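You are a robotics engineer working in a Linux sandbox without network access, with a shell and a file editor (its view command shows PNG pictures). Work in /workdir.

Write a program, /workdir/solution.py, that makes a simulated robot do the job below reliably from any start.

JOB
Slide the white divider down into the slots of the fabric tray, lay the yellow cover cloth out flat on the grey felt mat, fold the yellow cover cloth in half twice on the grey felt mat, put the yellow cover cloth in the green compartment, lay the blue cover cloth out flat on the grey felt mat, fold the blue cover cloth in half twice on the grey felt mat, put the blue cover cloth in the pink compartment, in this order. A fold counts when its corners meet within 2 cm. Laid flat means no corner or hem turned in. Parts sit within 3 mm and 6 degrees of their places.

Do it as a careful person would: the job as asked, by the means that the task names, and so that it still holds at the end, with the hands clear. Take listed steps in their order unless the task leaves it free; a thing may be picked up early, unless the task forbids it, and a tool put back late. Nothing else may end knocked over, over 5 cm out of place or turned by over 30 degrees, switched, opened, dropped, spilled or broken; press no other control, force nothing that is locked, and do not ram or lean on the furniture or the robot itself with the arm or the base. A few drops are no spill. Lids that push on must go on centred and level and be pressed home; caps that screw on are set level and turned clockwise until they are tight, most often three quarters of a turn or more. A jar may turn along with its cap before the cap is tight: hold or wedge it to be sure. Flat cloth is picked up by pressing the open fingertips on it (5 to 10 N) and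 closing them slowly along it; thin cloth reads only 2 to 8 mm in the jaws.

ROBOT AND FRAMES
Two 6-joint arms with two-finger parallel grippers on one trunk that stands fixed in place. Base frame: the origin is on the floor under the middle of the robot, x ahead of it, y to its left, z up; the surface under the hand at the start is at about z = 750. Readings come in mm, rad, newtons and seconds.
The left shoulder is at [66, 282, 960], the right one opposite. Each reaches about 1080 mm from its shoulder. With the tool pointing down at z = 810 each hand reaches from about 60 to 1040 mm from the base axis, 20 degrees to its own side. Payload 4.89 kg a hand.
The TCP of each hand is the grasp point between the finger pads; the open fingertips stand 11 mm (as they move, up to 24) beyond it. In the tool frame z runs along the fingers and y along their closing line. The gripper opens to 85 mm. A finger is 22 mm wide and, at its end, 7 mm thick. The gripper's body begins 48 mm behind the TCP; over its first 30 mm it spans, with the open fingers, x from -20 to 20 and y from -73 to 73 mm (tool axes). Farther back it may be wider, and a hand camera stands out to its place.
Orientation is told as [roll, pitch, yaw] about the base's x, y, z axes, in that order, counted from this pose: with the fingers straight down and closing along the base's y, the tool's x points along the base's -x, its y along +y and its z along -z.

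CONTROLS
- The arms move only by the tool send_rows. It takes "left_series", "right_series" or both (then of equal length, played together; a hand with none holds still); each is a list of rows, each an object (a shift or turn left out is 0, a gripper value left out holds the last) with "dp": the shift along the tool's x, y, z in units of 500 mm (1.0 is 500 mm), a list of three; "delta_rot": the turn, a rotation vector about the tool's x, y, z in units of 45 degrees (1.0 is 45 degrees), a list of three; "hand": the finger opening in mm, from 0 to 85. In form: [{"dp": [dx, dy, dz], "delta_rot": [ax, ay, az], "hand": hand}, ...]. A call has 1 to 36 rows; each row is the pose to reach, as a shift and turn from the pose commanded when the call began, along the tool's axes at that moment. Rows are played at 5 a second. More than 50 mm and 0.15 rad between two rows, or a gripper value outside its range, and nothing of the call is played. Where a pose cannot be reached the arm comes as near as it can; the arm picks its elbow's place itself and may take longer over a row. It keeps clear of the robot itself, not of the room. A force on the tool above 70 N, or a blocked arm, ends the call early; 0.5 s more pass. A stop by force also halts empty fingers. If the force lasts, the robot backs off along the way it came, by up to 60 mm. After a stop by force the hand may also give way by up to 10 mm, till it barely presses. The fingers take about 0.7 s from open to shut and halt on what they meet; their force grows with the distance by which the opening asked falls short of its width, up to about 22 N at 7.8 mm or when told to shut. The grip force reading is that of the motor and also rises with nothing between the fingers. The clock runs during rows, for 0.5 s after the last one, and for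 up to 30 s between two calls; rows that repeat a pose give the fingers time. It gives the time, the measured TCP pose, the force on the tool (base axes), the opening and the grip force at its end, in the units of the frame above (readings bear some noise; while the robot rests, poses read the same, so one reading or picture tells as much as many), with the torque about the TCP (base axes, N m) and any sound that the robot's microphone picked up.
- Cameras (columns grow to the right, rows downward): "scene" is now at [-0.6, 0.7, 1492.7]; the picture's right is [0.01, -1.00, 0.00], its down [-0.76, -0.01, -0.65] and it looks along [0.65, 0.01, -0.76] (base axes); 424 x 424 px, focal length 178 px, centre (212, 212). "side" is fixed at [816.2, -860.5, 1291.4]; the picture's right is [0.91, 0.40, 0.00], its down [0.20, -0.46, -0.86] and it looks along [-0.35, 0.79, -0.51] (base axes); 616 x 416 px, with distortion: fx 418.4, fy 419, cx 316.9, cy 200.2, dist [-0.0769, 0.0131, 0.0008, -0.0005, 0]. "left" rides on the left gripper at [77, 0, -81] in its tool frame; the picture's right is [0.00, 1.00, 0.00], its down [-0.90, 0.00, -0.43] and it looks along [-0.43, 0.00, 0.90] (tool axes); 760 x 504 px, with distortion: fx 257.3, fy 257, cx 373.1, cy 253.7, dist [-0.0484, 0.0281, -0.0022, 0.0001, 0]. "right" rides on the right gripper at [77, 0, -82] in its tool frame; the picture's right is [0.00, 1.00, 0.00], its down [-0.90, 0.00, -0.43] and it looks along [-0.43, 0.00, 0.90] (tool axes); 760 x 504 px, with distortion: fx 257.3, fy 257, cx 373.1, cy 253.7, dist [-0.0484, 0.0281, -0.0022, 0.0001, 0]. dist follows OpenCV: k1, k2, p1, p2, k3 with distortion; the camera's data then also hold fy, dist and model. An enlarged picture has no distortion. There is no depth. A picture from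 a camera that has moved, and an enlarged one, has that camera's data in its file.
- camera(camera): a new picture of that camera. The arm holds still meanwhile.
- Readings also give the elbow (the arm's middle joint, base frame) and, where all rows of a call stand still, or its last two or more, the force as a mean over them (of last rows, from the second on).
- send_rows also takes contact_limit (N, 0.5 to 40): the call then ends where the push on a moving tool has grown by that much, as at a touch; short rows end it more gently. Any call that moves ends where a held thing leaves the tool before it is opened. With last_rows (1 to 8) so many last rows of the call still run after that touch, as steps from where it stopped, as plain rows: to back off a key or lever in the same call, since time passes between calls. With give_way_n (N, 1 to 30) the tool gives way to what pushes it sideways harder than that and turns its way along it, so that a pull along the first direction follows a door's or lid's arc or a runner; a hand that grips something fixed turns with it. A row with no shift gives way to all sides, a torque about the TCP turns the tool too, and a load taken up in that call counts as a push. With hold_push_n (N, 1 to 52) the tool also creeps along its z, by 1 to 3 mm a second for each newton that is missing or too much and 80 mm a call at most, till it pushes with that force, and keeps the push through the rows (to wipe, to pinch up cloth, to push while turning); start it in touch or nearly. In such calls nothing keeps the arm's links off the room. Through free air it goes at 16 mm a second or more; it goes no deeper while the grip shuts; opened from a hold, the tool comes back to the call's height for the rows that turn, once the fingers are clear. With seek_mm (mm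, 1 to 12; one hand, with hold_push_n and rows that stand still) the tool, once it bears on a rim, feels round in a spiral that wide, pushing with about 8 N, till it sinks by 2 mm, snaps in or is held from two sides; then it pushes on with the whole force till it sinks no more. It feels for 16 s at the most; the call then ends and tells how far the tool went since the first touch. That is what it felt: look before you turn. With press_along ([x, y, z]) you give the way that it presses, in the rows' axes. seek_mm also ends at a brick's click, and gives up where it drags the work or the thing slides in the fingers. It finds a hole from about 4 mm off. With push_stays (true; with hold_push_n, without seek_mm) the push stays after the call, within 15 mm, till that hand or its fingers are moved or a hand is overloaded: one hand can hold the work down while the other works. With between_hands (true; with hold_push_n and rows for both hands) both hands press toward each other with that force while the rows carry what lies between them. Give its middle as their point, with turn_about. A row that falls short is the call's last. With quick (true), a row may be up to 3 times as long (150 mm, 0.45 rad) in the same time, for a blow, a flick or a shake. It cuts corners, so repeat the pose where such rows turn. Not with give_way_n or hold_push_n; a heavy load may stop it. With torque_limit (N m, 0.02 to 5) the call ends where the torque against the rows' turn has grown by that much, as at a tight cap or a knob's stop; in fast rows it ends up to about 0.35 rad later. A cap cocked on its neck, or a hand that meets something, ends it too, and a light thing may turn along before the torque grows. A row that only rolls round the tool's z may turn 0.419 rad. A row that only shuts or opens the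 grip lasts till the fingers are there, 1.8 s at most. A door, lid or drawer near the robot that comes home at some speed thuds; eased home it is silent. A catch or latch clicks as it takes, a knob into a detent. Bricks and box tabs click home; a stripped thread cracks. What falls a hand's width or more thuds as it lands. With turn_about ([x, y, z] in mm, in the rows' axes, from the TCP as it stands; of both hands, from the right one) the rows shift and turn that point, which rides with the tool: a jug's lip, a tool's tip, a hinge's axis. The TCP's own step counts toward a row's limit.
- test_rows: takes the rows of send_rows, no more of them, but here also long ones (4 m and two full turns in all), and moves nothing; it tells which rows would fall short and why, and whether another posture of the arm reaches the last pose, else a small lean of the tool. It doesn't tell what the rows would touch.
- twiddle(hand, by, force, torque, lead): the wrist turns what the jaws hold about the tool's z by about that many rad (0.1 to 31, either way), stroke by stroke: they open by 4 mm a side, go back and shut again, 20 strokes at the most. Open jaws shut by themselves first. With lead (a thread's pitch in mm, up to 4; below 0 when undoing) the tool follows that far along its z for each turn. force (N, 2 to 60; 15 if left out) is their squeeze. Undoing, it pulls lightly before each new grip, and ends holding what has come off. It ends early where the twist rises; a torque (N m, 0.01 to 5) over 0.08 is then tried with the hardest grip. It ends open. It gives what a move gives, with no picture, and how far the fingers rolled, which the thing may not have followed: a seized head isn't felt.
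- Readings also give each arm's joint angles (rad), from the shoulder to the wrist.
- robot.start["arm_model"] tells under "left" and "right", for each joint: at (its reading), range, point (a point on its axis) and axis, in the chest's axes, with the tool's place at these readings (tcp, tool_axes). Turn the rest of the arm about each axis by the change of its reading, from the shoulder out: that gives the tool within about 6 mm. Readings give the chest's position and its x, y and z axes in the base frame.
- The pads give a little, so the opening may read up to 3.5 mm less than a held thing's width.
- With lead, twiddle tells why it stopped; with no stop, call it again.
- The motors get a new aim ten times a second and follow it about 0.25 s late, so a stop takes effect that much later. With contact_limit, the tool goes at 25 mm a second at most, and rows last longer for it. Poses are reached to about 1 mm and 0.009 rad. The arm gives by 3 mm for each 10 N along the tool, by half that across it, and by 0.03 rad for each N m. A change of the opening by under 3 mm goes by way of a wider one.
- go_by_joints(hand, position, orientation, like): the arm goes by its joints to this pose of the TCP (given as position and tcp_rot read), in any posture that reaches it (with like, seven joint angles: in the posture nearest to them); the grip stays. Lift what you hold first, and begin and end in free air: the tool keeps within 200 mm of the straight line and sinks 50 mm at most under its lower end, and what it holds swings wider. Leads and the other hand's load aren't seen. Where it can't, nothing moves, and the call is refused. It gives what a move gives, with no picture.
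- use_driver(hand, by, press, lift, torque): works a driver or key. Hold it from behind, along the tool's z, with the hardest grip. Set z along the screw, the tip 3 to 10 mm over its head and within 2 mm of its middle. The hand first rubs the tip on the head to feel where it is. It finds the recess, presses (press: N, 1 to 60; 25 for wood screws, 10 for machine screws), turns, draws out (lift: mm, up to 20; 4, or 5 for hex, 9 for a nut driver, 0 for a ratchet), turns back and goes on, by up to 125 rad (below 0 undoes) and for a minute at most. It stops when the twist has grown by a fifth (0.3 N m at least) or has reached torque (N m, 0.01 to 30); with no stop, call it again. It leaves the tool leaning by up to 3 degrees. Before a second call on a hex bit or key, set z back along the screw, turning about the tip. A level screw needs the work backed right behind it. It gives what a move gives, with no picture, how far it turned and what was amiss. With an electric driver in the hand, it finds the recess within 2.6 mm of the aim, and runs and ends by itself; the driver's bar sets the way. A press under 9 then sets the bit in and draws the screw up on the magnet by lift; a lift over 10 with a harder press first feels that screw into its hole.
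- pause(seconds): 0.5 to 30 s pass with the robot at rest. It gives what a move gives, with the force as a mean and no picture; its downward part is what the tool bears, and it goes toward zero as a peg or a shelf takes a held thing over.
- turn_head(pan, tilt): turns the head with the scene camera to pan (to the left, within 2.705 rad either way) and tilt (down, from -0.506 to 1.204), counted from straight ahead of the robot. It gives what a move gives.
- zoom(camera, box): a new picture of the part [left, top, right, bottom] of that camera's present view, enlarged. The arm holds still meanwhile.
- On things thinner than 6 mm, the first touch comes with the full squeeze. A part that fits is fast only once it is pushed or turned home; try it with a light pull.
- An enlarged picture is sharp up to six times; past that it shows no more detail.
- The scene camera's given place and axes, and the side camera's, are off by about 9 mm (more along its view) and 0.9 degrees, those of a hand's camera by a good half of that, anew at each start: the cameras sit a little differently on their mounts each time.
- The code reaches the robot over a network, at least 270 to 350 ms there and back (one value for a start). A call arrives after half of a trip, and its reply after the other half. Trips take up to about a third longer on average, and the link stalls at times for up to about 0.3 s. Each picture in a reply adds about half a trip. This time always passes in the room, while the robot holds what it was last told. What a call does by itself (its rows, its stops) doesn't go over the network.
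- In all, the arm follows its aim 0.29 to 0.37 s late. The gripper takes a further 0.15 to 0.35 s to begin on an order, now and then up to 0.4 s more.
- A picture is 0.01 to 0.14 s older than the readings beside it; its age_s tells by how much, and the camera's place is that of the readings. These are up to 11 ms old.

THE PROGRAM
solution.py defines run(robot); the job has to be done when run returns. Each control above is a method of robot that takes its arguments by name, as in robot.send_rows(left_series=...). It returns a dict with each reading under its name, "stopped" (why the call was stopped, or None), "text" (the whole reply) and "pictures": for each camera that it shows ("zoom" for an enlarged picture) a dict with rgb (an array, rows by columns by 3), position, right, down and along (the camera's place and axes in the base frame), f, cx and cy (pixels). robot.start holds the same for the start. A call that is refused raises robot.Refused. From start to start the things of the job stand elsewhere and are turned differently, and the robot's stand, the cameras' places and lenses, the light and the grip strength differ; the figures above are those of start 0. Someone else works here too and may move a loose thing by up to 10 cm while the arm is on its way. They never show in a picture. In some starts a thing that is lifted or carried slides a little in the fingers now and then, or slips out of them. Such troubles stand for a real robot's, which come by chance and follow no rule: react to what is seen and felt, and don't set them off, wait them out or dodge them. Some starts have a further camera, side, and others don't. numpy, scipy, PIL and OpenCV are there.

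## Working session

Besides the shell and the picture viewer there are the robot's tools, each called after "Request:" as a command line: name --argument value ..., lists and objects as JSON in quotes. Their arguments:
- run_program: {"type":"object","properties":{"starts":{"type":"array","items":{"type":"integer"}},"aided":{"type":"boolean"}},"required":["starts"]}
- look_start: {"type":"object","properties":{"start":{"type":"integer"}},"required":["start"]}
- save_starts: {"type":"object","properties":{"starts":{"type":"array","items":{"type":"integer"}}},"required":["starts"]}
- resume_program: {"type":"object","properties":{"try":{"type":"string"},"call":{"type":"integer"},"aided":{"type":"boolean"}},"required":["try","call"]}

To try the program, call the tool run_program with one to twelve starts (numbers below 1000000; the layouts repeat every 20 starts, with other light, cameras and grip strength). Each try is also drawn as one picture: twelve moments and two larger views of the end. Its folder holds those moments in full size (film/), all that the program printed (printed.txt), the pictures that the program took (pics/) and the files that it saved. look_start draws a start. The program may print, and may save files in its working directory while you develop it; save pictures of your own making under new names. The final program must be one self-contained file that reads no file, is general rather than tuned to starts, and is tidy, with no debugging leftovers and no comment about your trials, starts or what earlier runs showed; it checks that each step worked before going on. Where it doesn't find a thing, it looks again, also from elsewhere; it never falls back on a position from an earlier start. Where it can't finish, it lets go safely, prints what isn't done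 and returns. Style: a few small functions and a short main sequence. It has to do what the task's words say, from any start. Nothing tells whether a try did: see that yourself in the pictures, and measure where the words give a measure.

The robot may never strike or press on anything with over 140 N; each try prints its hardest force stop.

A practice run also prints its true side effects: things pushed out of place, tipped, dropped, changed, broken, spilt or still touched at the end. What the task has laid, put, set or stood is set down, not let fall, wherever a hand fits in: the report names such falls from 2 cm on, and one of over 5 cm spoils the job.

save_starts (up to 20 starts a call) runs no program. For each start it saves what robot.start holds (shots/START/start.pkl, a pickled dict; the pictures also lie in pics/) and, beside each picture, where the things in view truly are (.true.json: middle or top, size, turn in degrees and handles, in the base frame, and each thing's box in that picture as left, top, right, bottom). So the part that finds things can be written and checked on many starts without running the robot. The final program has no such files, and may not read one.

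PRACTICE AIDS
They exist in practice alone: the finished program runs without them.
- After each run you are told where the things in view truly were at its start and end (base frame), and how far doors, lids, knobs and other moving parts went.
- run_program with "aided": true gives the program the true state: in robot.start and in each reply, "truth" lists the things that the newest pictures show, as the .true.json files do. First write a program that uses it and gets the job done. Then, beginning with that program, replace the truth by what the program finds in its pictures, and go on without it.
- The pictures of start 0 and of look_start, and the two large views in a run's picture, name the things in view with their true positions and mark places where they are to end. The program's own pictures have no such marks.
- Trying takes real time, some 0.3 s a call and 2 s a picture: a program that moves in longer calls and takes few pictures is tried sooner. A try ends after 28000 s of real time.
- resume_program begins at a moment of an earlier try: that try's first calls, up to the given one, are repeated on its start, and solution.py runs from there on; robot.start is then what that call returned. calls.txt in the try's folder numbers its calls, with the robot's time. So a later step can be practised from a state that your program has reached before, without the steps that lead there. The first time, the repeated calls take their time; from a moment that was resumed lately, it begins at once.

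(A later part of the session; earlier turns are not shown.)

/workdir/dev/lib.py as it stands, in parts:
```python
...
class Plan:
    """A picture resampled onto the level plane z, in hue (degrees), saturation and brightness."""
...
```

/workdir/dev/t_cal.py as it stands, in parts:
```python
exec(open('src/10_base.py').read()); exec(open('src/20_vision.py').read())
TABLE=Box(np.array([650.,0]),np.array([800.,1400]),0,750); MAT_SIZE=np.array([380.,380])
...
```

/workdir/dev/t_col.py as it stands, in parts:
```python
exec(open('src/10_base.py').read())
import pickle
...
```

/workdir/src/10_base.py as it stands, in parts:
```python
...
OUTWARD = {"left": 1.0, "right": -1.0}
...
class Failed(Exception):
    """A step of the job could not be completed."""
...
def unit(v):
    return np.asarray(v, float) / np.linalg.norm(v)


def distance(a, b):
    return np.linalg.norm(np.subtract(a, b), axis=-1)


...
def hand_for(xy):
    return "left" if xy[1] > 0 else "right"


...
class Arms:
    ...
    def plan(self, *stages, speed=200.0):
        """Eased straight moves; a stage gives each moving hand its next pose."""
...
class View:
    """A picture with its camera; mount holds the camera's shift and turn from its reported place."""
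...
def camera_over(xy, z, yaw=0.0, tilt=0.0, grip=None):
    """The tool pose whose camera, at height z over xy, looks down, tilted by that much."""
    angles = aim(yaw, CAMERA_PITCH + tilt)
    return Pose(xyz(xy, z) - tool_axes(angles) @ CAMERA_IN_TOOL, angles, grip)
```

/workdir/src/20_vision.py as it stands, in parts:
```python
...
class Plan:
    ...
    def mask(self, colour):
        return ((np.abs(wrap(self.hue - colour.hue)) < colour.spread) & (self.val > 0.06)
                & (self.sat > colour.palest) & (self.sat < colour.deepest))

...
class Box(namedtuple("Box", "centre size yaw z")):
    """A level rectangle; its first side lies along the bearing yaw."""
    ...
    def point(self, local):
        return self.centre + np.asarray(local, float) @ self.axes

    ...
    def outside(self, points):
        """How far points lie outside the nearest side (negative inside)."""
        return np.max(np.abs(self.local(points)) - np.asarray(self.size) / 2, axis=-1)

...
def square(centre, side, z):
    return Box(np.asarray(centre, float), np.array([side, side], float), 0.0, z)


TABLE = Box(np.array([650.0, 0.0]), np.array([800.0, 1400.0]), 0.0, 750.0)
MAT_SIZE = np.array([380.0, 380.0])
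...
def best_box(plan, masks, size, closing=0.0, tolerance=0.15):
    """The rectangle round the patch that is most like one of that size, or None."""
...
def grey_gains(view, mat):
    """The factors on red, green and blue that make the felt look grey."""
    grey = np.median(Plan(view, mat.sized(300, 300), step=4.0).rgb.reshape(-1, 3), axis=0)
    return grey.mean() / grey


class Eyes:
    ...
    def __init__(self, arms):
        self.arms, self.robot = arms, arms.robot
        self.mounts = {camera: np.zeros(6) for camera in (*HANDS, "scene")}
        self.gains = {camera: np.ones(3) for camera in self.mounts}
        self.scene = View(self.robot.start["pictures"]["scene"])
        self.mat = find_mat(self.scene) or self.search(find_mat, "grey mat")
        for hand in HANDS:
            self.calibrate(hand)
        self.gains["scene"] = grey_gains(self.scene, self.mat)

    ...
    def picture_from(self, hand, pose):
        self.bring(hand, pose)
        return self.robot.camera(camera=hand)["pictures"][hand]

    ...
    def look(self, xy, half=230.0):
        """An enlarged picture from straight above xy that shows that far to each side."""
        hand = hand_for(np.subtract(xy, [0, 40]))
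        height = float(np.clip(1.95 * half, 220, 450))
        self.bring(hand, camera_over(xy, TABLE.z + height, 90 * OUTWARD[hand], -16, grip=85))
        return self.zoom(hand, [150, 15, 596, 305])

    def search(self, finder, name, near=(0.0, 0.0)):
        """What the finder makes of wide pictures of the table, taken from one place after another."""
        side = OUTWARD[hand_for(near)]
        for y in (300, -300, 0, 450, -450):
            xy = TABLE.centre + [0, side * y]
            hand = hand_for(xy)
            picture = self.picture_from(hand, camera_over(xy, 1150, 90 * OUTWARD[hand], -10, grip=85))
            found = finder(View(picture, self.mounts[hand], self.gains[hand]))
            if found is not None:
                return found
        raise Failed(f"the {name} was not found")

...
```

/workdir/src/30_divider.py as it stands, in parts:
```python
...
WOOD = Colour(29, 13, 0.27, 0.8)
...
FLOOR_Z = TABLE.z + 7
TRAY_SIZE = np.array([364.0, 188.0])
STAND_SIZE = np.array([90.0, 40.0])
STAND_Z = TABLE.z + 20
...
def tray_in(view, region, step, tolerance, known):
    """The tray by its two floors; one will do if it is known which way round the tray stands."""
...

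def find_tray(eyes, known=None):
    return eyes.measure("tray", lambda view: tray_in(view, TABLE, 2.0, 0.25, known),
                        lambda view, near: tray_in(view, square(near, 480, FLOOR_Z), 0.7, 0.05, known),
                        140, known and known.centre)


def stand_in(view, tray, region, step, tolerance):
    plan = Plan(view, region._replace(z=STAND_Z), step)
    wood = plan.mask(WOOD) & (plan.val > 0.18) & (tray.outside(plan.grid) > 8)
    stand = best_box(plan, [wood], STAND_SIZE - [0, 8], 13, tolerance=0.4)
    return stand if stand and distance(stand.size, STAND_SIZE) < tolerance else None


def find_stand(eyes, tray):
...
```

```bash
cd /workdir && cat src/40_cloth.py
```

```text
# ---------------------------------------------------------------- seeing a cloth

CLOTH_COLOURS = {"yellow": Colour(48, 12, 0.42, 1.01), "blue": Colour(217, 25, 0.26, 1.01)}
CLOTH_SIDE = 277.0
TUCKED = 7.0
Corner = namedtuple("Corner", "tip inward angle bend index")


def cloth_in(view, colour, region, step=1.0):
    """The outline of the largest patch of that colour and of a cloth's size, a point each millimetre."""
    plan = Plan(view, region, step)
    found = [ring for ring in plan.outlines(plan.mask(CLOTH_COLOURS[colour]), closing=9, opening=3)
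             if 9000 < area(ring) and Box.around(ring, 0).size[0] < 1.6 * CLOTH_SIDE]
    if not found:
        return None
    ring = gaussian_filter1d(found[0], 1.0, axis=0, mode="wrap")
    ring = np.vstack([ring, ring[:1]])
    run = np.r_[0, np.cumsum(distance(ring[1:], ring[:-1]))]
    return np.transpose([np.interp(np.arange(0, run[-1]), run, ring[:, k]) for k in (0, 1)])


def find_cloth(eyes, colour, near=None, z=None):
    """The cloth's whole outline, seen from straight above."""
    z = z or eyes.mat.z + 2
    for _ in range(4):
        if near is None:
            near = eyes.search(lambda view: cloth_in(view, colour, TABLE.sized(560, 1080), 3.0),
                               f"{colour} cloth", eyes.mat.centre + [0, 100]).mean(0)
        view = eyes.look(near)
        outline = cloth_in(view, colour, square(near, 640, z))
        if outline is not None and view.shows(outline, z):
            return outline
        near = None if outline is None else Box.around(outline, z).centre
    raise Failed(f"the {colour} cloth could not be seen whole")


def side_from(outline, index, way):
    """Direction of the outline as it leaves a point, and how far it strays from a line."""
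    points = outline[(index + way * np.arange(5, 36)) % len(outline)]
    centred = points - points.mean(0)
    direction = np.linalg.svd(centred)[2][0]
    direction *= np.sign(direction @ (points[-1] - points[0]))
    return direction, np.std(centred @ across(direction))


def corners_of(outline):
    """The outline's outward corners."""
    ahead, behind = np.roll(outline, -14, 0) - outline, np.roll(outline, 14, 0) - outline
    angles = (bearing(behind.T) - bearing(ahead.T)) % 360
    corners = []
    for index in np.flatnonzero((angles < 145) & (angles == minimum_filter1d(angles, 25, mode="wrap"))):
        (first, bend_a), (second, bend_b) = (side_from(outline, index, way) for way in (1, -1))
        angle = (bearing(second) - bearing(first)) % 360
        if angle < 150:
            inward = heading(bearing(first) + angle / 2)
            corners.append(Corner(outline[index] - inward, inward, angle, max(bend_a, bend_b), index))
    return corners


def trueness(corner):
    """Near 1 for what looks like one of the cloth's own corners lying free."""
    width = 22 if corner.angle > 88 else 60
    return np.exp(-((corner.angle - 88) / width) ** 2 - (corner.bend / 3.0) ** 2)


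def meeting_point(first, second):
    """Where the straight lines through two sets of points meet."""
    normals = [np.linalg.svd(points - points.mean(0), full_matrices=False)[2][1] for points in (first, second)]
    return np.linalg.solve(normals, [normal @ points.mean(0) for normal, points in zip(normals, (first, second))])


def quad_of(outline):
    """The four places where a spread cloth's edges would meet if its corners lay flat, anticlockwise."""
    count = len(outline)
    tips = [distance(outline, corner).argmin() for corner in Box.around(outline, 0).corners]
    return np.array([meeting_point(*(outline[(tip + way * np.arange(45, 150)) % count] for way in (1, -1)))
                     for tip in tips])


def shortfalls(outline, corners):
    """How far the outline stays from each of these corners."""
    return distance(corners[:, None], outline).min(1)


def openness(outline):
    return area(outline) / CLOTH_SIDE ** 2


def lies_flat(outline, mat):
    """Whether the outline is the cloth's full square, with all four corners out, wholly on the mat."""
    if not 0.955 < openness(outline) < 1.06 or mat.outside(outline).max() > -3:
        return False
    quad = quad_of(outline)
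    return distance(quad, np.roll(quad, 1, 0)).min() > CLOTH_SIDE - 14 and shortfalls(outline, quad).max() < TUCKED


# ---------------------------------------------------------------- pinching

CORNER_PINCHES = ((16.0, 60.0), (21.0, 62.0), (26.0, 60.0))
TOP_LAYER_PINCH = (42.0, 36.0)
THICK_GRIP = 3.6
RELEASE_HEIGHT = 25.0
HAND_PARTS = np.array([[0, 0, 52], [0, 45, 28], [0, -45, 28], [88, 0, 32], [-45, 0, 25]], float)


def level_of(xy, mat, tray):
    """The height of a cloth that lies at this place."""
    return FLOOR_Z + 12 if tray.outside(xy) < 0 else mat.z + 2 if mat.outside(xy) < 0 else TABLE.z + 1


def footprint(pose):
    """The corners of the patch that the open fingertips cover."""
    return Box(pose.pos[:2], np.array([22, pose.grip + 14]), pose.angles[2], 0).corners


def clear_of_walls(pose, tray):
    return (tray.outside(footprint(pose)).min() > 12
            or any(floor_of(tray, name).outside(footprint(pose)).max() < -10 for name in FLOOR_PLACES))


def hands_clear(poses):
    """Whether two upright hands in these poses, with their cameras, keep apart."""
    left, right = (pose.pos[:2] + HAND_PARTS[:, :2] @ tool_axes(pose.angles)[:2, :2].T for pose in poses.values())
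    return (distance(left[:, None], right) - HAND_PARTS[:, 2:] - HAND_PARTS[:, 2]).min() > 10


def corner_pose(corner, mat, tray, near_yaw, pinch_size):
    """Open fingers to both sides of the corner, set deeper if the mat's edge would lie between them."""
    depth, opening = pinch_size
    angles = aim(wrap(bearing(corner.inward), 180, near_yaw))
    poses = [tips_at(xy, level_of(xy, mat, tray) + 2, angles, width)
             for deeper, width in ((0, opening), (6, 0.75 * opening), (14, 0.7 * opening), (22, 0.7 * opening))
             for xy in [corner.tip + (depth + deeper) * corner.inward]]
    return next((pose for pose in poses if abs(np.sign(mat.outside(footprint(pose))).sum()) == 4), poses[0])


def gather(arms, poses, final=0.0):
    """Presses the open fingertips on the cloth at these poses and shuts them slowly."""
    arms.move(raised(poses, 80))
    arms.move_exactly(raised(poses, 25), 1.5)
    arms.move(poses, speed=100)
    down = -tool_axes(next(iter(poses.values())).angles)[2]
    for _ in range(3):
        widest = max(arms.opening(hand) for hand in poses)
        shares = [1, 1, 1, *np.arange(widest - 10, 19, -10) / widest, 0, 0]
        rows = {hand: [arms.commanded[hand]._replace(grip=np.clip(share * arms.opening(hand), final, 85))
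                       for share in shares] for hand in poses}
        if not arms.play(rows, hold_push_n=7.5, press_along=down.tolist()):
            return


def pinch(arms, poses, lift=45.0):
    """Pinches the cloth up at these poses and lifts it a little."""
    gather(arms, poses)
    arms.move({hand: pose.shifted(lift * UP)._replace(grip=0) for hand, pose in poses.items()}, speed=100, rest=2)
    if not all(map(arms.holds, poses)):
        raise Mishap("a pinch did not take")


def draw_out(arms, mat, hand, turn=0.0):
    """Lets the cloth hang from one hand and trails it across the mat; gives the place where it was let go."""
    way = unit([1.0, -OUTWARD[hand]])
    now = arms.commanded[hand]
    angles = aim(np.clip(now.angles[2] + turn, -YAW_LIMIT, YAW_LIMIT))
    end = tips_at(mat.centre + 170 * way, mat.z + RELEASE_HEIGHT, angles)
    top = end.shifted(xyz(-385 * way, 365))
    arms.move({hand: Pose(xyz(now.pos + 0.2 * (top.pos - now.pos), max(now.pos[2], mat.z + 220)))},
              {hand: top, other(hand): parked(other(hand))}, rest=4)
    arms.move({hand: end}, speed=120, rest=1)
    arms.let_go([hand])
    return end.pos[:2]


def set_down(arms, mat):
    """Lays down whatever cloth the hands still hold and takes them clear."""
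    holding = [hand for hand in HANDS if arms.holds(hand)]
    height = max((arms.pose(hand).pos[2] - tip_reach(0) - mat.z for hand in holding), default=0)
    kept = holding[:1] if height > 70 else []
    if 25 < height <= 70:
        arms.move(raised({hand: arms.commanded[hand] for hand in holding}, 25 - height), speed=100)
    arms.let_go([hand for hand in HANDS if hand not in kept])
    for hand in kept:
        arms.move({other(hand): parked(other(hand))})
        draw_out(arms, mat, hand)
    arms.park()


# ---------------------------------------------------------------- laying a cloth flat

def draw(arms, mat, tray, corners, pinch_size):
    """Draws the cloth out by the first corner within reach; gives the place of a doubtful grip."""
    for corner in corners:
        for hand in (hand_for(corner.tip), other(hand_for(corner.tip))):
            turn = wrap(-45 * OUTWARD[hand] - bearing(-corner.inward))
            start = {hand: corner_pose(corner, mat, tray, np.clip(-turn / 2, -45, 45), pinch_size)}
            if clear_of_walls(start[hand], tray) and arms.can_reach(raised(start, 100), start):
                arms.move({other(hand): parked(other(hand))})
                pinch(arms, start)
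                doubtful = arms.opening(hand) > THICK_GRIP or pinch_size == TOP_LAYER_PINCH
                return [draw_out(arms, mat, hand, turn)][:doubtful]
    raise Failed("no corner of the cloth is within reach")


def abreast(mat, x, gap, height, angles):
    return {hand: tips_at((x, mat.centre[1] + OUTWARD[hand] * gap / 2), mat.z + height, angles[hand]) for hand in HANDS}


def swing(starts, ends, steps=4):
    """Stages on which the hands rise and circle each other at a steady distance."""
    (middle, line), (goal, _) = (((poses["left"].pos + poses["right"].pos) / 2, poses["left"].pos - poses["right"].pos)
                                 for poses in (starts, ends))
    turn, gap = wrap(90 - bearing(line)), np.linalg.norm(line[:2]) - 8
    return [{hand: Pose(xyz(middle[:2] + t * (goal - middle)[:2]
                            + OUTWARD[hand] * gap / 2 * heading(bearing(line) + t * turn),
                            middle[2] + np.sqrt(t) * (goal - middle)[2]), starts[hand].angles + aim(t * turn), 0)
             for hand in HANDS} for t in np.linspace(0, 1, steps + 1)[1:]]


def plan_spread(arms, mat, tray, pair, middle, pinch_size):
    """How both hands can take a pair of corners: their poses, the way up, the way to trail; or None."""
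    pair = sorted(pair, key=lambda corner: -corner.tip[1])
    for left, right in (pair, pair[::-1]):
        line = left.tip - right.tip
        turn, way = wrap(90 - bearing(line)), np.sign(across(line) @ (middle - left.tip))
        starts = {hand: corner_pose(corner, mat, tray, -turn / 2, pinch_size)
                  for hand, corner in zip(HANDS, (left, right))}
        tops = abreast(mat, mat.centre[0] - 180 * way, 0, 296, {hand: aim() for hand in HANDS})
        rise = swing(starts, tops, 2 if abs(turn) < 25 else 4)
        if (abs(turn) < 100 and hands_clear(starts) and all(clear_of_walls(pose, tray) for pose in starts.values())
                and arms.can_reach(raised(starts, 80), starts, *rise)):
            return starts, rise, way
    return None


def stretch(arms):
    """Parts the hands until the cloth between them is nearly taut; gives their distance."""
    start = dict(arms.commanded)
    steps = np.arange(2.5, max(340 - distance(start["left"].pos, start["right"].pos), 10) / 2, 2.5)
    arms.play({hand: [start[hand].shifted([0, OUTWARD[hand] * step, 0]) for step in steps] for hand in HANDS},
              contact_limit=1.5)
    return distance(arms.commanded["left"].pos, arms.commanded["right"].pos)


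def spread(arms, mat, starts, rise, way):
    """Lifts the cloth by two corners, pulls it taut and trails it onto the mat; gives doubtful places."""
    pinch(arms, starts)
    thick = [hand for hand in HANDS if arms.opening(hand) > THICK_GRIP]
    arms.move(*rise, rest=3)
    gap = stretch(arms)
    ends = abreast(mat, mat.centre[0] + way * (CLOTH_SIDE / 2 - 10), gap - 6, RELEASE_HEIGHT,
                   {hand: pose.angles for hand, pose in rise[-1].items()})
    arms.move(ends, speed=110, rest=1)
    arms.let_go(HANDS)
    return [ends[hand].pos[:2] for hand in (thick if 235 < gap < 295 else HANDS)]


def pair_merit(outline, a, b):
    """How much two corners look like the ends of one of the cloth's edges."""
    span = distance(a.tip, b.tip)
    along = min((a.index - b.index) % len(outline), (b.index - a.index) % len(outline))
    if not 170 < span < 1.1 * CLOTH_SIDE:
        return -np.inf
    return (min(span / CLOTH_SIDE, 1) + 0.5 * np.exp(-((along - CLOTH_SIDE) / 30) ** 2)
            + 0.2 * abs(a.tip[1] - b.tip[1]) / span)


def unfold(arms, mat, tray, outline, doubts, chance, pinch_size, afresh):
    """Spreads the cloth by two corners if it can, else draws it out by one; gives the doubtful places."""
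    corners, middle = corners_of(outline), outline.mean(0)
    worth = {corner.index: trueness(corner) + 0.1 * chance.random()
             - 0.7 * any(distance(corner.tip, place) < 50 for place in doubts) for corner in corners}
    pairs = sorted(((pair_merit(outline, a, b) + worth[a.index] + worth[b.index], (a, b))
                    for a, b in itertools.combinations(corners, 2)), key=lambda entry: -entry[0])
    if not afresh and mat.outside(middle) < 0 and openness(outline) > 0.3:
        for merit, pair in pairs:
            plan = merit > 1.7 and plan_spread(arms, mat, tray, pair, middle, pinch_size)
            if plan:
                return spread(arms, mat, *plan)
    anywhere = [Corner(middle - pinch_size[0] * heading(yaw), heading(yaw), 180, 0, 0) for yaw in (0, 90)]
    return draw(arms, mat, tray, sorted(corners, key=lambda corner: -worth[corner.index]) + anywhere, pinch_size)


def squared(quad, mat):
    """The corners of the fully spread cloth, on the mat, that lie nearest to these."""
    spokes = (quad - quad.mean(0)) @ [1, 1j]
    yaw = np.degrees(np.angle(spokes @ (-1j) ** np.arange(4)))
    corners = mat.local(quad.mean(0) + (CLOTH_SIDE + 3) / np.sqrt(2) * heading(yaw + 90 * np.arange(4)).T)
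    room = mat.size / 2 - 12
    return mat.point(corners - np.maximum(corners.max(0) - room, 0) - np.minimum(corners.min(0) + room, 0))


def rub(arms, starts, ends):
    """Presses the shut fingertips on the cloth and drags it from the starts to the ends."""
    length = max(distance(starts[hand].pos, ends[hand].pos) for hand in starts)
    arms.play({hand: [pose.shifted(share * (ends[hand].pos - pose.pos)) for share in (0, 0, 0, *eased(length / 7), 1)]
               for hand, pose in starts.items()}, hold_push_n=3.5)


def smooth(arms, mat, outline, untuck):
    """Strokes the corners outward, two at a time; tips that are tucked under are first dragged inward."""
    quad = quad_of(outline)
    goals, short = squared(quad, mat), np.minimum(shortfalls(outline, quad), 35)
    ways = np.array([unit(quad.mean(0) - corner) for corner in quad])
    drags = np.where((short > TUCKED - 1) & untuck | ALWAYS_UNTUCK, 14 + 1.2 * np.maximum(short, 8), 0)
    depths = np.where(drags > 0, 23 + np.maximum(short, 8), 42)
    for pair in np.argsort(quad[:, 0]).reshape(2, 2):
        index = dict(zip(HANDS, pair[np.argsort(-quad[pair, 1])]))

        def tips(corners, depth, height, hands=HANDS):
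            places = corners + np.reshape(depth, (-1, 1)) * ways
            return {hand: tips_at(places[i], mat.z + height, aim(wrap(bearing(ways[i]), 180)))
                    for hand, i in index.items() if hand in hands}

        arms.move(tips(quad, depths, 60))
        tucked = [hand for hand, i in index.items() if drags[i]]
        if tucked:
            arms.move(tips(quad, depths, 4, tucked), speed=80)
            rub(arms, tips(quad, depths, 4, tucked), tips(quad, depths + drags, 4, tucked))
        arms.move(tips(quad, depths + drags, 10), tips(quad, 11 + drags, 4), speed=70)
        rub(arms, tips(quad, 11 + drags, 4), tips(goals, 11, 4))
        arms.move(raised(arms.commanded, 55))


ALWAYS_UNTUCK = False


def worth_smoothing(outline, mat, before):
    """Whether strokes may flatten the cloth, given how open it was before each of the last ones."""
    share = openness(outline)
    if share < 0.8 or mat.outside(outline).max() > 8 or len(before) > 3:
        return False
    tucked = shortfalls(outline, quad_of(outline)).max() > TUCKED - 1
    return not before or share > 0.88 and (tucked or share > before[-1] + 0.02)


def lay_flat(arms, eyes, tray, colour, near=None, folded=False):
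    """Works on the cloth until it is seen to lie flat on the mat; gives its outline."""
    mat, chance = eyes.mat, np.random.default_rng(0)
    doubts, history, smoothed, misses = [], [], [], 0
    for _ in range(60):
        outline = find_cloth(eyes, colour, near)
        share, near = openness(outline), outline.mean(0)
        if lies_flat(outline, mat):
            return outline
        try:
            if worth_smoothing(outline, mat, smoothed):
                smoothed.append(share)
                smooth(arms, mat, outline, untuck=len(smoothed) > 1)
                continue
            history.append(share)
            afresh = share < 0.9 and len(history) > 3 and max(history[-3:]) < max(history[:-3]) + 0.1
            top_only = folded or afresh and share < 0.6 and chance.random() < 0.5
            history, smoothed = [] if afresh else history, []
            doubts = unfold(arms, mat, tray, outline, doubts, chance,
                            TOP_LAYER_PINCH if top_only else CORNER_PINCHES[misses % 3], afresh or folded)
            near, folded, misses = mat.centre, False, max(misses - 1, 0)
        except Mishap:
            set_down(arms, mat)
            misses += 1
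    raise Failed(f"the {colour} cloth could not be laid flat")
```

```bash
cd /workdir && cat src/50_fold.py; cat runs/092_start14/log.txt; cat dev/pick.py dev/logs.sh dev/last.sh; python3 dev/pick.py 500 3 runs/092_start14/pics/0{33_right,35_zoom,46_zoom,51_zoom,62_zoom,82_zoom}.png
```

```text
# ---------------------------------------------------------------- folding and stowing

HALF_SIDE = CLOTH_SIDE / 2
MIDDLE_OPENING = 40.0
STACK_PINCH = (24.0, 64.0)
END_LEAN = 45.0
FLIP_TILT = 78.0
FLIP_HEIGHT = 40.0
ASIDE, FOLD_BULGE = -3.0, 0.0


def edge_point(outline, start, way):
    """Where the outline is met on the way out from a point within it."""
    ahead = outline[(outline - start) @ way > 0]
    near_line = ahead[np.abs((ahead - start) @ across(way)) < 25]
    return start + way * np.median((near_line - start) @ way)


def is_rectangle(outline, size, mat):
    """Whether the outline is a rectangle of about that size on the mat, with no layer far astray."""
    excess = np.sort(Box.around(outline, mat.z).size) - np.sort(size)
    return (excess.min() > -12 and excess.max() < 16 and mat.outside(outline).max() < 0
            and shortfalls(outline, fit_box(outline, mat.z).corners).max() < 13)


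def drape(arms, mat, starts):
    """Lifts the cloth by its middle line, brushes the hanging hems backward on the mat and lays it down."""
    pinch(arms, starts)
    span, way = starts["left"].pos - starts["right"].pos, heading(-90)
    hang = HALF_SIDE - MIDDLE_OPENING / 2 - 3
    runs, heights = np.cumsum([0, 15, 1.1 * (hang - 41), 110]), mat.z + np.array([14, 15, hang - 25, hang + 10])

    def back(run):
        return {hand: tips_at(mat.centre + (95 - run) * way + [OUTWARD[hand] * (np.linalg.norm(span) - 2) / 2, 0],
                              np.interp(run, runs, heights), aim()) for hand in HANDS}

    top = raised(back(runs[-1]), 12)
    arms.move({hand: Pose(xyz(arms.commanded[hand].pos, pose.pos[2])) for hand, pose in top.items()}, speed=100)
    arms.move(top, back(runs[-1]), speed=120, rest=3)
    arms.follow([back(runs[-1] * (1 - share)) for share in eased(runs[-1] / 14)])
    arms.let_go(HANDS, 22)


def fold_once(arms, eyes, colour, outline):
    """Halves the cloth along a line that runs away from the robot; its open edge comes to the left."""
    mat, quad = eyes.mat, quad_of(outline)
    near, *_, far = sorted((quad + np.roll(quad, 1, 0)) / 2, key=lambda middle: middle[0])
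    line = unit(far - near)
    drape(arms, mat, {hand: tips_at(edge_point(outline, (near + far) / 2, side * line) - 13 * side * line,
                                    mat.z + 4, aim(bearing(line)), MIDDLE_OPENING) for hand, side in OUTWARD.items()})
    outline = find_cloth(eyes, colour, mat.centre)
    if not is_rectangle(outline, (CLOTH_SIDE, HALF_SIDE), mat):
        raise Mishap("the first fold came out askew")
    return outline


def leaning(tip, outward, depth, z, opening, lean=END_LEAN):
    """The hand leaning outward over a corner, with the lowest edge of its fingertips at that depth and height."""
    back, up = 11 * heading(lean)
    return tips_at(tip - (depth + back) * outward, z + up, aim(bearing(outward), lean), opening)


def take_end(arms, mat, box):
    """Pinches the two far corners of the halved cloth so that the hands lean outward."""
    (loose, outward), (spine, spine_outward) = (
        (box.point(box.size / 2 * [1, side] + [0, drawn]), unit([1, side] @ box.axes)) for side, drawn in ((1, 0), (-1, 7)))
    right = leaning(spine, spine_outward, 18, mat.z + 5, 62)
    left = leaning(loose, outward, 9, mat.z + 5, 64, lean=0)
    arms.move({"left": left.shifted(80 * UP), "right": right.shifted([0, -90, 100])})
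    gather(arms, {"left": left}, final=10)
    arms.follow([{"left": leaning(loose, outward, 9 + 8 * t, mat.z + 1.5, 10, t * END_LEAN)} for t in eased(6)])
    arms.move({"left": Pose(grip=0)}, rest=3)
    arms.move({"left": arms.commanded["left"].shifted(6 * UP)})
    pinch(arms, {"right": right}, lift=6)
    if not arms.holds("left"):
        raise Mishap("a pinch did not take")


def tilted(angles, toward, degrees):
    """Tool angles with the hand's body tipped that far in a direction."""
    tilt = Rotation.from_rotvec(np.radians(degrees) * xyz(across(toward), 0))
    return wrap((tilt * Rotation.from_euler("xyz", angles, degrees=True)).as_euler("xyz", degrees=True), 360, angles)


def lower_lengths(eyes, colour, box):
    """How long the lower half is from its near end to the fold, on each hand's side, as the head sees it."""
    region = box.sized(*box.size + 110)._replace(z=box.z + 4)
    plan = Plan(eyes.from_head(region), region, step=0.7)
    cloth = binary_opening(plan.mask(CLOTH_COLOURS[colour]), iterations=3)
    x, y = np.moveaxis(box.local(plan.grid), -1, 0)
    lanes = cloth.any(0) & (np.abs(y[0]) < 45)
    if lanes.mean() < 0.15:
        raise Mishap("the fold is hidden")
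    lengths = (np.where(cloth, x, -np.inf).max(0) - np.where(cloth, x, np.inf).min(0))[lanes]
    middle, skew = least_squares(lambda p: p[0] + p[1] * y[0, lanes] / 45 - lengths, [np.median(lengths), 0],
                                 loss="cauchy", f_scale=1.5).x
    return {hand: middle + side * np.clip(skew, -9, 9) for hand, side in OUTWARD.items()}


def turn_over(arms, eyes, colour, box):
    """Carries the held end over, tipping the hands with it, and draws it on until the fold lies half way."""
    holds = {hand: arms.commanded[hand]._replace(grip=0) for hand in HANDS}

    def stage(runs, height=FLIP_HEIGHT, share=1.0):
        return {hand: tips_at(fingertips(pose)[:2] + [-runs[hand], ASIDE] @ box.axes * share, box.z + height,
                              tilted(pose.angles, -box.axes[0], share * FLIP_TILT)) for hand, pose in holds.items()}

    runs = dict.fromkeys(HANDS, 145.0)
    arms.follow([stage(runs, np.interp(t, [0, 0.45, 0.7, 1], [16, 66, 66, FLIP_HEIGHT]), t) for t in eased(14)])
    for _ in range(5):
        excess = np.array([*lower_lengths(eyes, colour, box).values()]) - box.size[0] / 2 - FOLD_BULGE
        if excess.max() < 2 or excess.sum() < 0:
            break
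        runs = {hand: min(runs[hand] + np.clip(0.75 * (excess.mean() + more), 0, 50), CLOTH_SIDE - 20)
                for hand, more in zip(HANDS, excess)}
        arms.move(stage(runs), speed=60, rest=1)
    before_release(arms)
    arms.let_go(HANDS, 24, rise=30)
    arms.move({hand: Pose(pose.pos + [50, 60 * OUTWARD[hand], 90], holds[hand].angles)
               for hand, pose in arms.commanded.items()})


def before_release(arms):
    pass


def loose_corner(outline, mat):
    """Where the four corners of the twice folded cloth lie, and the way from there to its middle."""
    box = fit_box(outline, mat.z).facing(0)
    return box.point(box.size / 2 * [-1, 1]), unit([1, -1] @ box.axes)


def pat(arms, mat, tip, inward):
    """Presses the loose corners down on each other."""
    over, above, on = ({"left": tips_at(tip + depth * inward, mat.z + height, aim(bearing(inward)))}
                       for depth, height in ((30, 70), (28, 32), (14, 12)))
    arms.move({**over, "right": parked("right")})
    arms.move(above, on, speed=80)
    arms.follow([on] * 7, hold_push_n=8)
    arms.move(over)


def fold_again(arms, eyes, colour, outline):
    """Halves the halved cloth crosswise by turning its far end over onto its near end."""
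    mat = eyes.mat
    for _ in range(3):
        box = fit_box(outline, mat.z).facing(0)
        try:
            take_end(arms, mat, box)
            break
        except Mishap:
            set_down(arms, mat)
            outline = find_cloth(eyes, colour, mat.centre)
    else:
        raise Mishap("the end of the halved cloth could not be taken")
    turn_over(arms, eyes, colour, box)
    pat(arms, mat, *loose_corner(find_cloth(eyes, colour, mat.centre), mat))
    outline = find_cloth(eyes, colour, mat.centre)
    if not is_rectangle(outline, (HALF_SIDE, HALF_SIDE), mat):
        raise Mishap("the second fold came out askew")
    return outline


def lies_in(eyes, colour, floor):
    outline = find_cloth(eyes, colour, floor.centre, FLOOR_Z + 10)
    return floor.outside(outline).max() < 12 and area(outline) > 0.7 * HALF_SIDE ** 2


def stow(arms, eyes, colour, outline, floor):
    """Takes the folded cloth by its four loose corners and lays it into the compartment along a diagonal."""
    mat, hand = eyes.mat, hand_for(floor.centre)
    (tip, inward), (depth, opening) = loose_corner(outline, mat), STACK_PINCH
    start = tips_at(tip + depth * inward, mat.z + 9, aim(bearing(inward)), opening)
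    arms.move({hand: start.shifted(80 * UP), other(hand): parked(other(hand))})
    pinch(arms, {hand: start}, lift=30)
    way = heading(wrap(floor.yaw + 45, 90, bearing(-inward)))
    hang = np.sqrt(2) * HALF_SIDE - depth

    def over(run, height):
        return {hand: tips_at(floor.centre + run * way, FLOOR_Z + height, aim(bearing(-way)))}

    clear = {hand: start.shifted(xyz(130 * inward, 250))._replace(grip=0)}
    arms.move(raised(clear, -80), clear, over(-100, 250), speed=120, rest=3)
    arms.move(over(-100, hang + 8), speed=100, rest=1)
    arms.follow([over(176 * t - 100, 14 + (hang - 6) * (1 - t) * (1 + 0.4 * t)) for t in eased(16)])
    arms.let_go([hand], 24)
    if not lies_in(eyes, colour, floor):
        raise Mishap("the cloth does not lie in its compartment")


def put_away(arms, eyes, tray, colour, compartment):
    """Flattens, folds and stows one cloth, beginning again wherever a step has not worked; gives the tray."""
    for attempt in range(6):
        outline = lay_flat(arms, eyes, tray, colour, eyes.mat.centre if attempt else None, folded=attempt > 0)
        try:
            outline = fold_once(arms, eyes, colour, outline)
            outline = fold_again(arms, eyes, colour, outline)
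            tray = find_tray(eyes, tray)
            stow(arms, eyes, colour, outline, floor_of(tray, compartment))
            return tray
        except Mishap:
            set_down(arms, eyes.mat)
    raise Failed(f"the {colour} cloth could not be folded and stowed")
   46 #24 TRAY [632.6,-315.3] 0.08 mat [624.7,-15.3] 751.7 true [633.0, -315.0, 770.0]
  144 #64 EXC Traceback (most recent call last):
  File "solution.py", line 1292, in run
    fn(Logged(robot))
    ~~^^^^^^^^^^^^^^^
  File "solution.py", line 1401, in run
    fit_divider(arms, eyes)
    ~~~~~~~~~~~^^^^^^^^^^^^
  File "solution.py", line 633, in fit_divider
    take_divider(arms, eyes, hand, tray)
    ~~~~~~~~~~~~^^^^^^^^^^^^^^^^^^^^^^^^
  File "solution.py", line 573, in take_divider
    stand = find_stand(eyes, tray)
  File "solution.py", line 1320, in w
    r = fn(*a, **k)
  File "solution.py", line 566, in find_stand
    return eyes.measure("divider's stand", lambda view: stand_in(view, tray, TABLE, 2.0, np.inf),
           ~~~~~~~~~~~~^^^^^^^^^^^^^^^^^^^^^^^^^^^^^^^^^^^^^^^^^^^^^^^^^^^^^^^^^^^^^^^^^^^^^^^^^^
                        lambda view, near: stand_in(view, tray, square(near, 300, STAND_Z), 0.5, 4.0),
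                        ^^^^^^^^^^^^^^^^^^^^^^^^^^^^^^^^^^^^^^^^^^^^^^^^^^^^^^^^^^^^^^^^^^^^^^^^^^^^^^
                        110, side=tray.centre)
                        ^^^^^^^^^^^^^^^^^^^^^^
  File "solution.py", line 515, in measure
    raise Failed(f"the {name} could not be measured")
<run_path>.Failed: the divider's stand could not be measured

import sys, glob, cv2, numpy as np
# pick.py SIZE COLS file...
size, cols = int(sys.argv[1]), int(sys.argv[2])
ims=[cv2.imread(f) for f in sys.argv[3:]]
ims=[cv2.resize(i,(size,int(size*ims[0].shape[0]/ims[0].shape[1])),interpolation=cv2.INTER_AREA) for i in ims]
ims+=[np.zeros_like(ims[0])]*(-len(ims)%cols)
cv2.imwrite("dev/m.png",np.vstack([np.hstack(ims[i:i+cols]) for i in range(0,len(ims),cols)]))
#!/bin/bash
cd /workdir; for d in $(ls -d runs/* | tail -$1); do echo ${d#runs/}; grep -v "END\|TRAIL\|RESULT" $d/log.txt | cut -c7-200; done; date
#!/bin/bash
# last.sh N SIZE COLS : logs and pictures of the last N runs
cd /workdir; D=$(ls -d runs/* | tail -$1); for d in $D; do echo $d; grep -v "END" $d/log.txt | cut -c7-220; done; python3 dev/pick.py $2 $3 $(for d in $D; do ls $d/v*.jpg; done); date
```

View /workdir/dev/m.png

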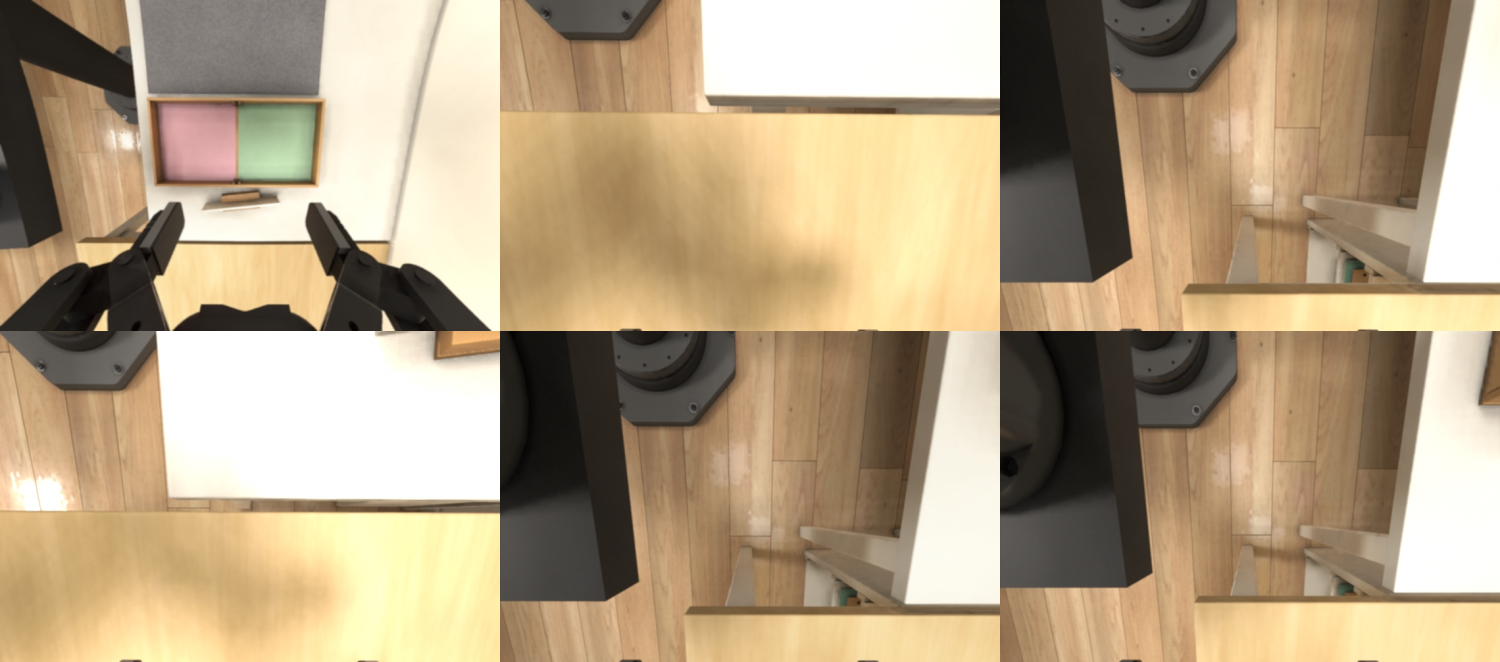

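```bash
cd /workdir && ls runs | tail -30 | tr '\n' ' '; grep -h STAND runs/09[12]_*/log.txt | cut -c1-120; ls shots | tr '\n' ' '; cat runs/092_start14/pics/033_right.json | head -c 900; python3 dev/pick.py 380 4 runs/092_start*/pics/03[23]_right.png
```

```text
074_start9 075_start9 076_start10 077_start2 078_start9 079_start10 080_start2 081_start4 082_start0 083_start0 084_start0 085_start10 086_start10 087_start2 088_start10 089_start2 090_start10 091_start2 092_start12 092_start13 092_start14 092_start15 092_start16 092_start17 092_start18 092_start19 092_start20 092_start21 092_start22 092_start23    54 #28 STAND [694.6,-488.4] 18.3 [89.1,39.8] true [[695.0, -488.0, 779.0], 18.0]
   56 #28 STAND [580.2,-468.8] 2.3 [88.6,39.7] true [[580.0, -469.0, 779.0], 2.0]
                        lambda view, near: stand_in(view, tray, square(near, 300, STAND_Z), 0.5, 4.0),
   54 #28 STAND [591.8,-501.9] -21.8 [88.8,39.6] true [[591.0, -502.0, 779.0], -22.0]
   55 #28 STAND [558.2,-482.5] 3.8 [88.0,39.6] true [[559.0, -482.0, 779.0], 4.0]
   56 #28 STAND [699.5,-464.5] -21.9 [88.7,39.5] true [[700.0, -464.0, 779.0], -22.0]
   54 #28 STAND [577.6,-484.3] -8.4 [88.6,39.8] true [[578.0, -483.0, 779.0], -9.0]
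   54 #28 STAND [626.5,-495.8] -14.6 [88.5,39.6] true [[626.0, -496.0, 779.0], -15.0]
   53 #28 STAND [594.0,-469.3] 8.5 [89.0,39.8] true [[594.0, -469.0, 779.0], 9.0]
   52 #28 STAND [688.4,-492.1] -10.3 [89.0,39.9] true [[688.0, -492.0, 779.0], -10.0]
   54 #28 STAND [615.1,-475.3] -12.9 [88.8,39.7] true [[615.0, -475.0, 779.0], -13.0]
   53 #28 STAND [710.3,-484.3] 28.3 [88.4,39.8] true [[711.0, -483.0, 779.0], 28.0]
0 1 10 11 12 13 14 15 16 17 18 19 2 3 4 5 6 7 8 9 {"position": [649.5, -299.9, 1149.5], "right": [1.0, 0.0016, 0.0044], "down": [0.0008, -0.9849, 0.1732], "along": [0.0046, -0.1731, -0.9849], "f": 257.3, "cx": 373.1, "cy": 253.7, "fy": 257.0, "dist": [-0.0484, 0.0281, -0.0022, 0.0001, 0], "model": "radial", "age_s": 0.102}
```

View /workdir/dev/m.png

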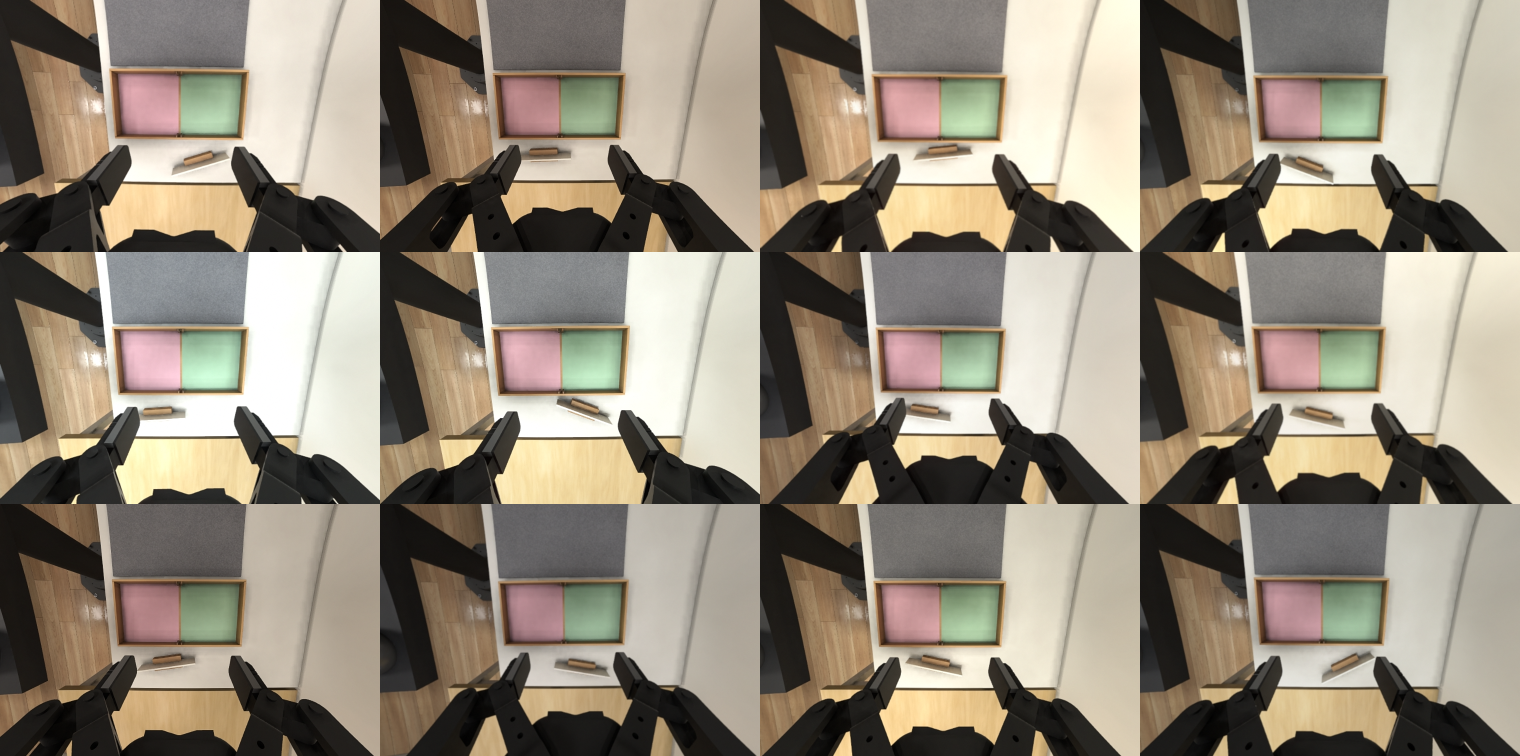

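```bash
cd /workdir && python3 - <<'EOF'
import re
p='src/20_vision.py'; s=open(p).read()
i=s.index('    def search(self, finder')
s=s[:i]+'''    def sightings(self, finder, near):
        """What the finder makes of wide pictures of the table, from the nearest place first and then from others."""
        for y in 2 * sorted((-470, -300, 0, 300, 470), key=lambda y: abs(y - near[1])):
            xy = TABLE.centre + [0, y]
            hand = hand_for(xy)
            picture = self.picture_from(hand, camera_over(xy, 1150, 90 * OUTWARD[hand], -10, grip=85))
            found = finder(View(picture, self.mounts[hand], self.gains[hand]))
            if found is not None:
                yield found

    def search(self, finder, name, near):
        for found in self.sightings(finder, near):
            return found
        raise Failed(f"the {name} was not found")

    def measure(self, name, roughly, finely, half, near, known=None):
        """A thing's box as seen from straight above; it is searched for whenever it is not where expected."""
        for guess in itertools.chain([known] if known else [], self.sightings(roughly, near)):
            for wider in (0, 0, 30):
                found = finely(self.look(guess.centre, half + wider), guess.centre)
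                if found and distance(found.centre, guess.centre) < 18:
                    return found
                guess = found or guess
        raise Failed(f"the {name} was not found")
'''
s=s.replace('self.search(find_mat, "grey mat")','self.search(find_mat, "grey mat", TABLE.centre)')
open(p,'w').write(s)
p='src/30_divider.py'; s=open(p).read()
s=s.replace('''def find_tray(eyes, known=None):
    return eyes.measure("tray", lambda view: tray_in(view, TABLE, 2.0, 0.25, known),
                        lambda view, near: tray_in(view, square(near, 480, FLOOR_Z), 0.7, 0.05, known),
                        140, known and known.centre)
''','''def find_tray(eyes, known=None):
    """The tray, looked for first where it was last seen or else to the right of the mat."""
    return eyes.measure("tray", lambda view: tray_in(view, TABLE, 2.0, 0.25, known),
                        lambda view, near: tray_in(view, square(near, 480, FLOOR_Z), 0.7, 0.05, known),
                        140, eyes.mat.point([0, -300]), known)
''')
s=s.replace('''    wood = plan.mask(WOOD) & (plan.val > 0.18) & (tray.outside(plan.grid) > 8)
    stand = best_box(plan, [wood], STAND_SIZE - [0, 8], 13, tolerance=0.4)
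''','''    wood = plan.mask(WOOD) & (plan.val > 0.18) & (tray.outside(plan.grid) > 8)
    bare = (plan.sat < WOOD.palest) & (plan.val > 0.25) | (tray.outside(plan.grid) < 8)
    on_table = uniform_filter(bare.astype(float), int(110 / step), mode="nearest") > 0.5
    stand = best_box(plan, [wood & on_table], STAND_SIZE - [0, 8], 13, tolerance=0.55)
''')
s=s.replace('''110, side=tray.centre)''','''110, tray.centre + 160 * unit(tray.centre - eyes.mat.centre))''')
open(p,'w').write(s)
p='src/10_base.py'; s=open(p).read()
s=s.replace('minimum_filter1d\n','minimum_filter1d, uniform_filter\n',1)
open(p,'w').write(s)
p='src/40_cloth.py'; s=open(p).read()
s=s.replace('eyes.mat.centre + [0, 100]).mean(0)','eyes.mat.point([0, 300])).mean(0)')
open(p,'w').write(s)
EOF
cat src/*.py > dev/lib.py
cat > dev/st.py <<'EOF'
import sys, glob, json; sys.path.insert(0,'dev')
from lib import *
from PIL import Image
tray=Box(np.array([633.,-315]),TRAY_SIZE,0.,FLOOR_Z); mat=Box(np.array([625.,-15]),MAT_SIZE,0.,753)
def load(f):
    d=json.load(open(f[:-4]+'.json')); d['rgb']=np.array(Image.open(f).convert('RGB')); return d
for d in sorted(glob.glob('runs/092_start*')):
    g=grey_gains(View(load(d+'/pics/025_right.png')),mat)
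    for f in sorted(glob.glob(d+'/pics/0[3-4]?_right.png')+glob.glob(d+'/pics/0[3-4]?_left.png')):
        p=load(f)
        if p['position'][2]<1140: continue
        s=stand_in(View(p,gains=g),tray,TABLE,2.0,np.inf)
        print(f[5:], np.round(p['position'][:2]), s and (np.round(s.centre),np.round(s.size)))
    for f in sorted(glob.glob(d+'/pics/03[5]_zoom.png')):
        p=load(f); v=View(p,gains=g)
        s=stand_in(v,tray,square(p['position'][:2],300,STAND_Z),0.5,4)
        print('      fine', s and (np.round(s.centre),np.round(s.size,1)))
EOF
python3 dev/st.py
```

```text
092_start12/pics/033_right.png [ 650. -301.] (array([ 687., -469.]), array([91., 25.]))
      fine (array([ 691., -478.]), array([92.8, 41.4]))
092_start13/pics/033_right.png [ 650. -301.] (array([ 580., -446.]), array([88., 23.]))
      fine None
092_start14/pics/033_right.png [ 650. -300.] (array([ 399., -353.]), array([50., 28.]))
092_start14/pics/038_right.png [ 648. -300.] (array([ 400., -354.]), array([55., 28.]))
092_start14/pics/040_left.png [650. 301.] (array([398., 294.]), array([52., 19.]))
092_start14/pics/043_right.png [650.   1.] (array([396., -93.]), array([52., 25.]))
092_start14/pics/048_right.png [ 649. -299.] (array([ 400., -351.]), array([51., 29.]))
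      fine None
092_start15/pics/033_right.png [ 651. -298.] (array([ 595., -494.]), array([89., 39.]))
      fine (array([ 592., -504.]), array([88.7, 39.6]))
092_start16/pics/033_right.png [ 648. -298.] (array([ 556., -471.]), array([92., 24.]))
      fine (array([ 558., -483.]), array([90.2, 40.6]))
092_start17/pics/033_right.png [ 652. -299.] (array([ 981., -561.]), array([113.,  18.]))
      fine None
092_start18/pics/033_right.png [ 650. -299.] (array([ 581., -469.]), array([87., 32.]))
      fine None
092_start19/pics/033_right.png [ 651. -299.] (array([ 628., -482.]), array([90., 33.]))
      fine (array([ 626., -496.]), array([87.1, 39. ]))
092_start20/pics/032_right.png [ 650. -300.] (array([ 589., -460.]), array([92., 24.]))
      fine (array([ 590., -470.]), array([89.5, 39.9]))
092_start21/pics/032_right.png [ 651. -300.] (array([ 698., -475.]), array([90., 25.]))
      fine None
092_start22/pics/033_right.png [ 650. -299.] (array([ 614., -470.]), array([92., 36.]))
      fine (array([ 613., -480.]), array([87.1, 39. ]))
092_start23/pics/032_right.png [ 647. -302.] (array([ 708., -478.]), array([89., 35.]))
      fine (array([ 712., -485.]), array([88.7, 40. ]))
```

```bash
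cd /workdir && cat > dev/st2.py <<'EOF'
import sys, glob, json; sys.path.insert(0,'dev')
from lib import *
from PIL import Image
tray=Box(np.array([633.,-315]),TRAY_SIZE,0.,FLOOR_Z); mat=Box(np.array([625.,-15]),MAT_SIZE,0.,753)
def load(f):
    d=json.load(open(f[:-4]+'.json')); d['rgb']=np.array(Image.open(f).convert('RGB')); return d
ims=[]
for n in (14,17,16,13):
    d=f'runs/092_start{n}'
    g=grey_gains(View(load(d+'/pics/025_right.png')),mat)
    p=load(d+'/pics/033_right.png')
    plan=Plan(View(p,gains=g),square([640,-440],240,STAND_Z),0.8)
    wood = plan.mask(WOOD) & (plan.val > 0.18)
    bare = (plan.sat < WOOD.palest) & (plan.val > 0.25)
    ims.append(np.vstack([np.clip(plan.rgb,0,255), np.dstack([wood*255,bare*128,(tray.outside(plan.grid)<8)*255])]))
    print(n,g)
Image.fromarray(np.hstack(ims).astype(np.uint8)).save('dev/m.png')
EOF
python3 dev/st2.py
```

```text
14 [0.9591649 1.0041426 1.0399853]
17 [1.0125242 0.9975946 0.99014  ]
16 [1.0330923  0.99827796 0.9705843 ]
13 [0.9501398 1.0107467 1.0436717]
```

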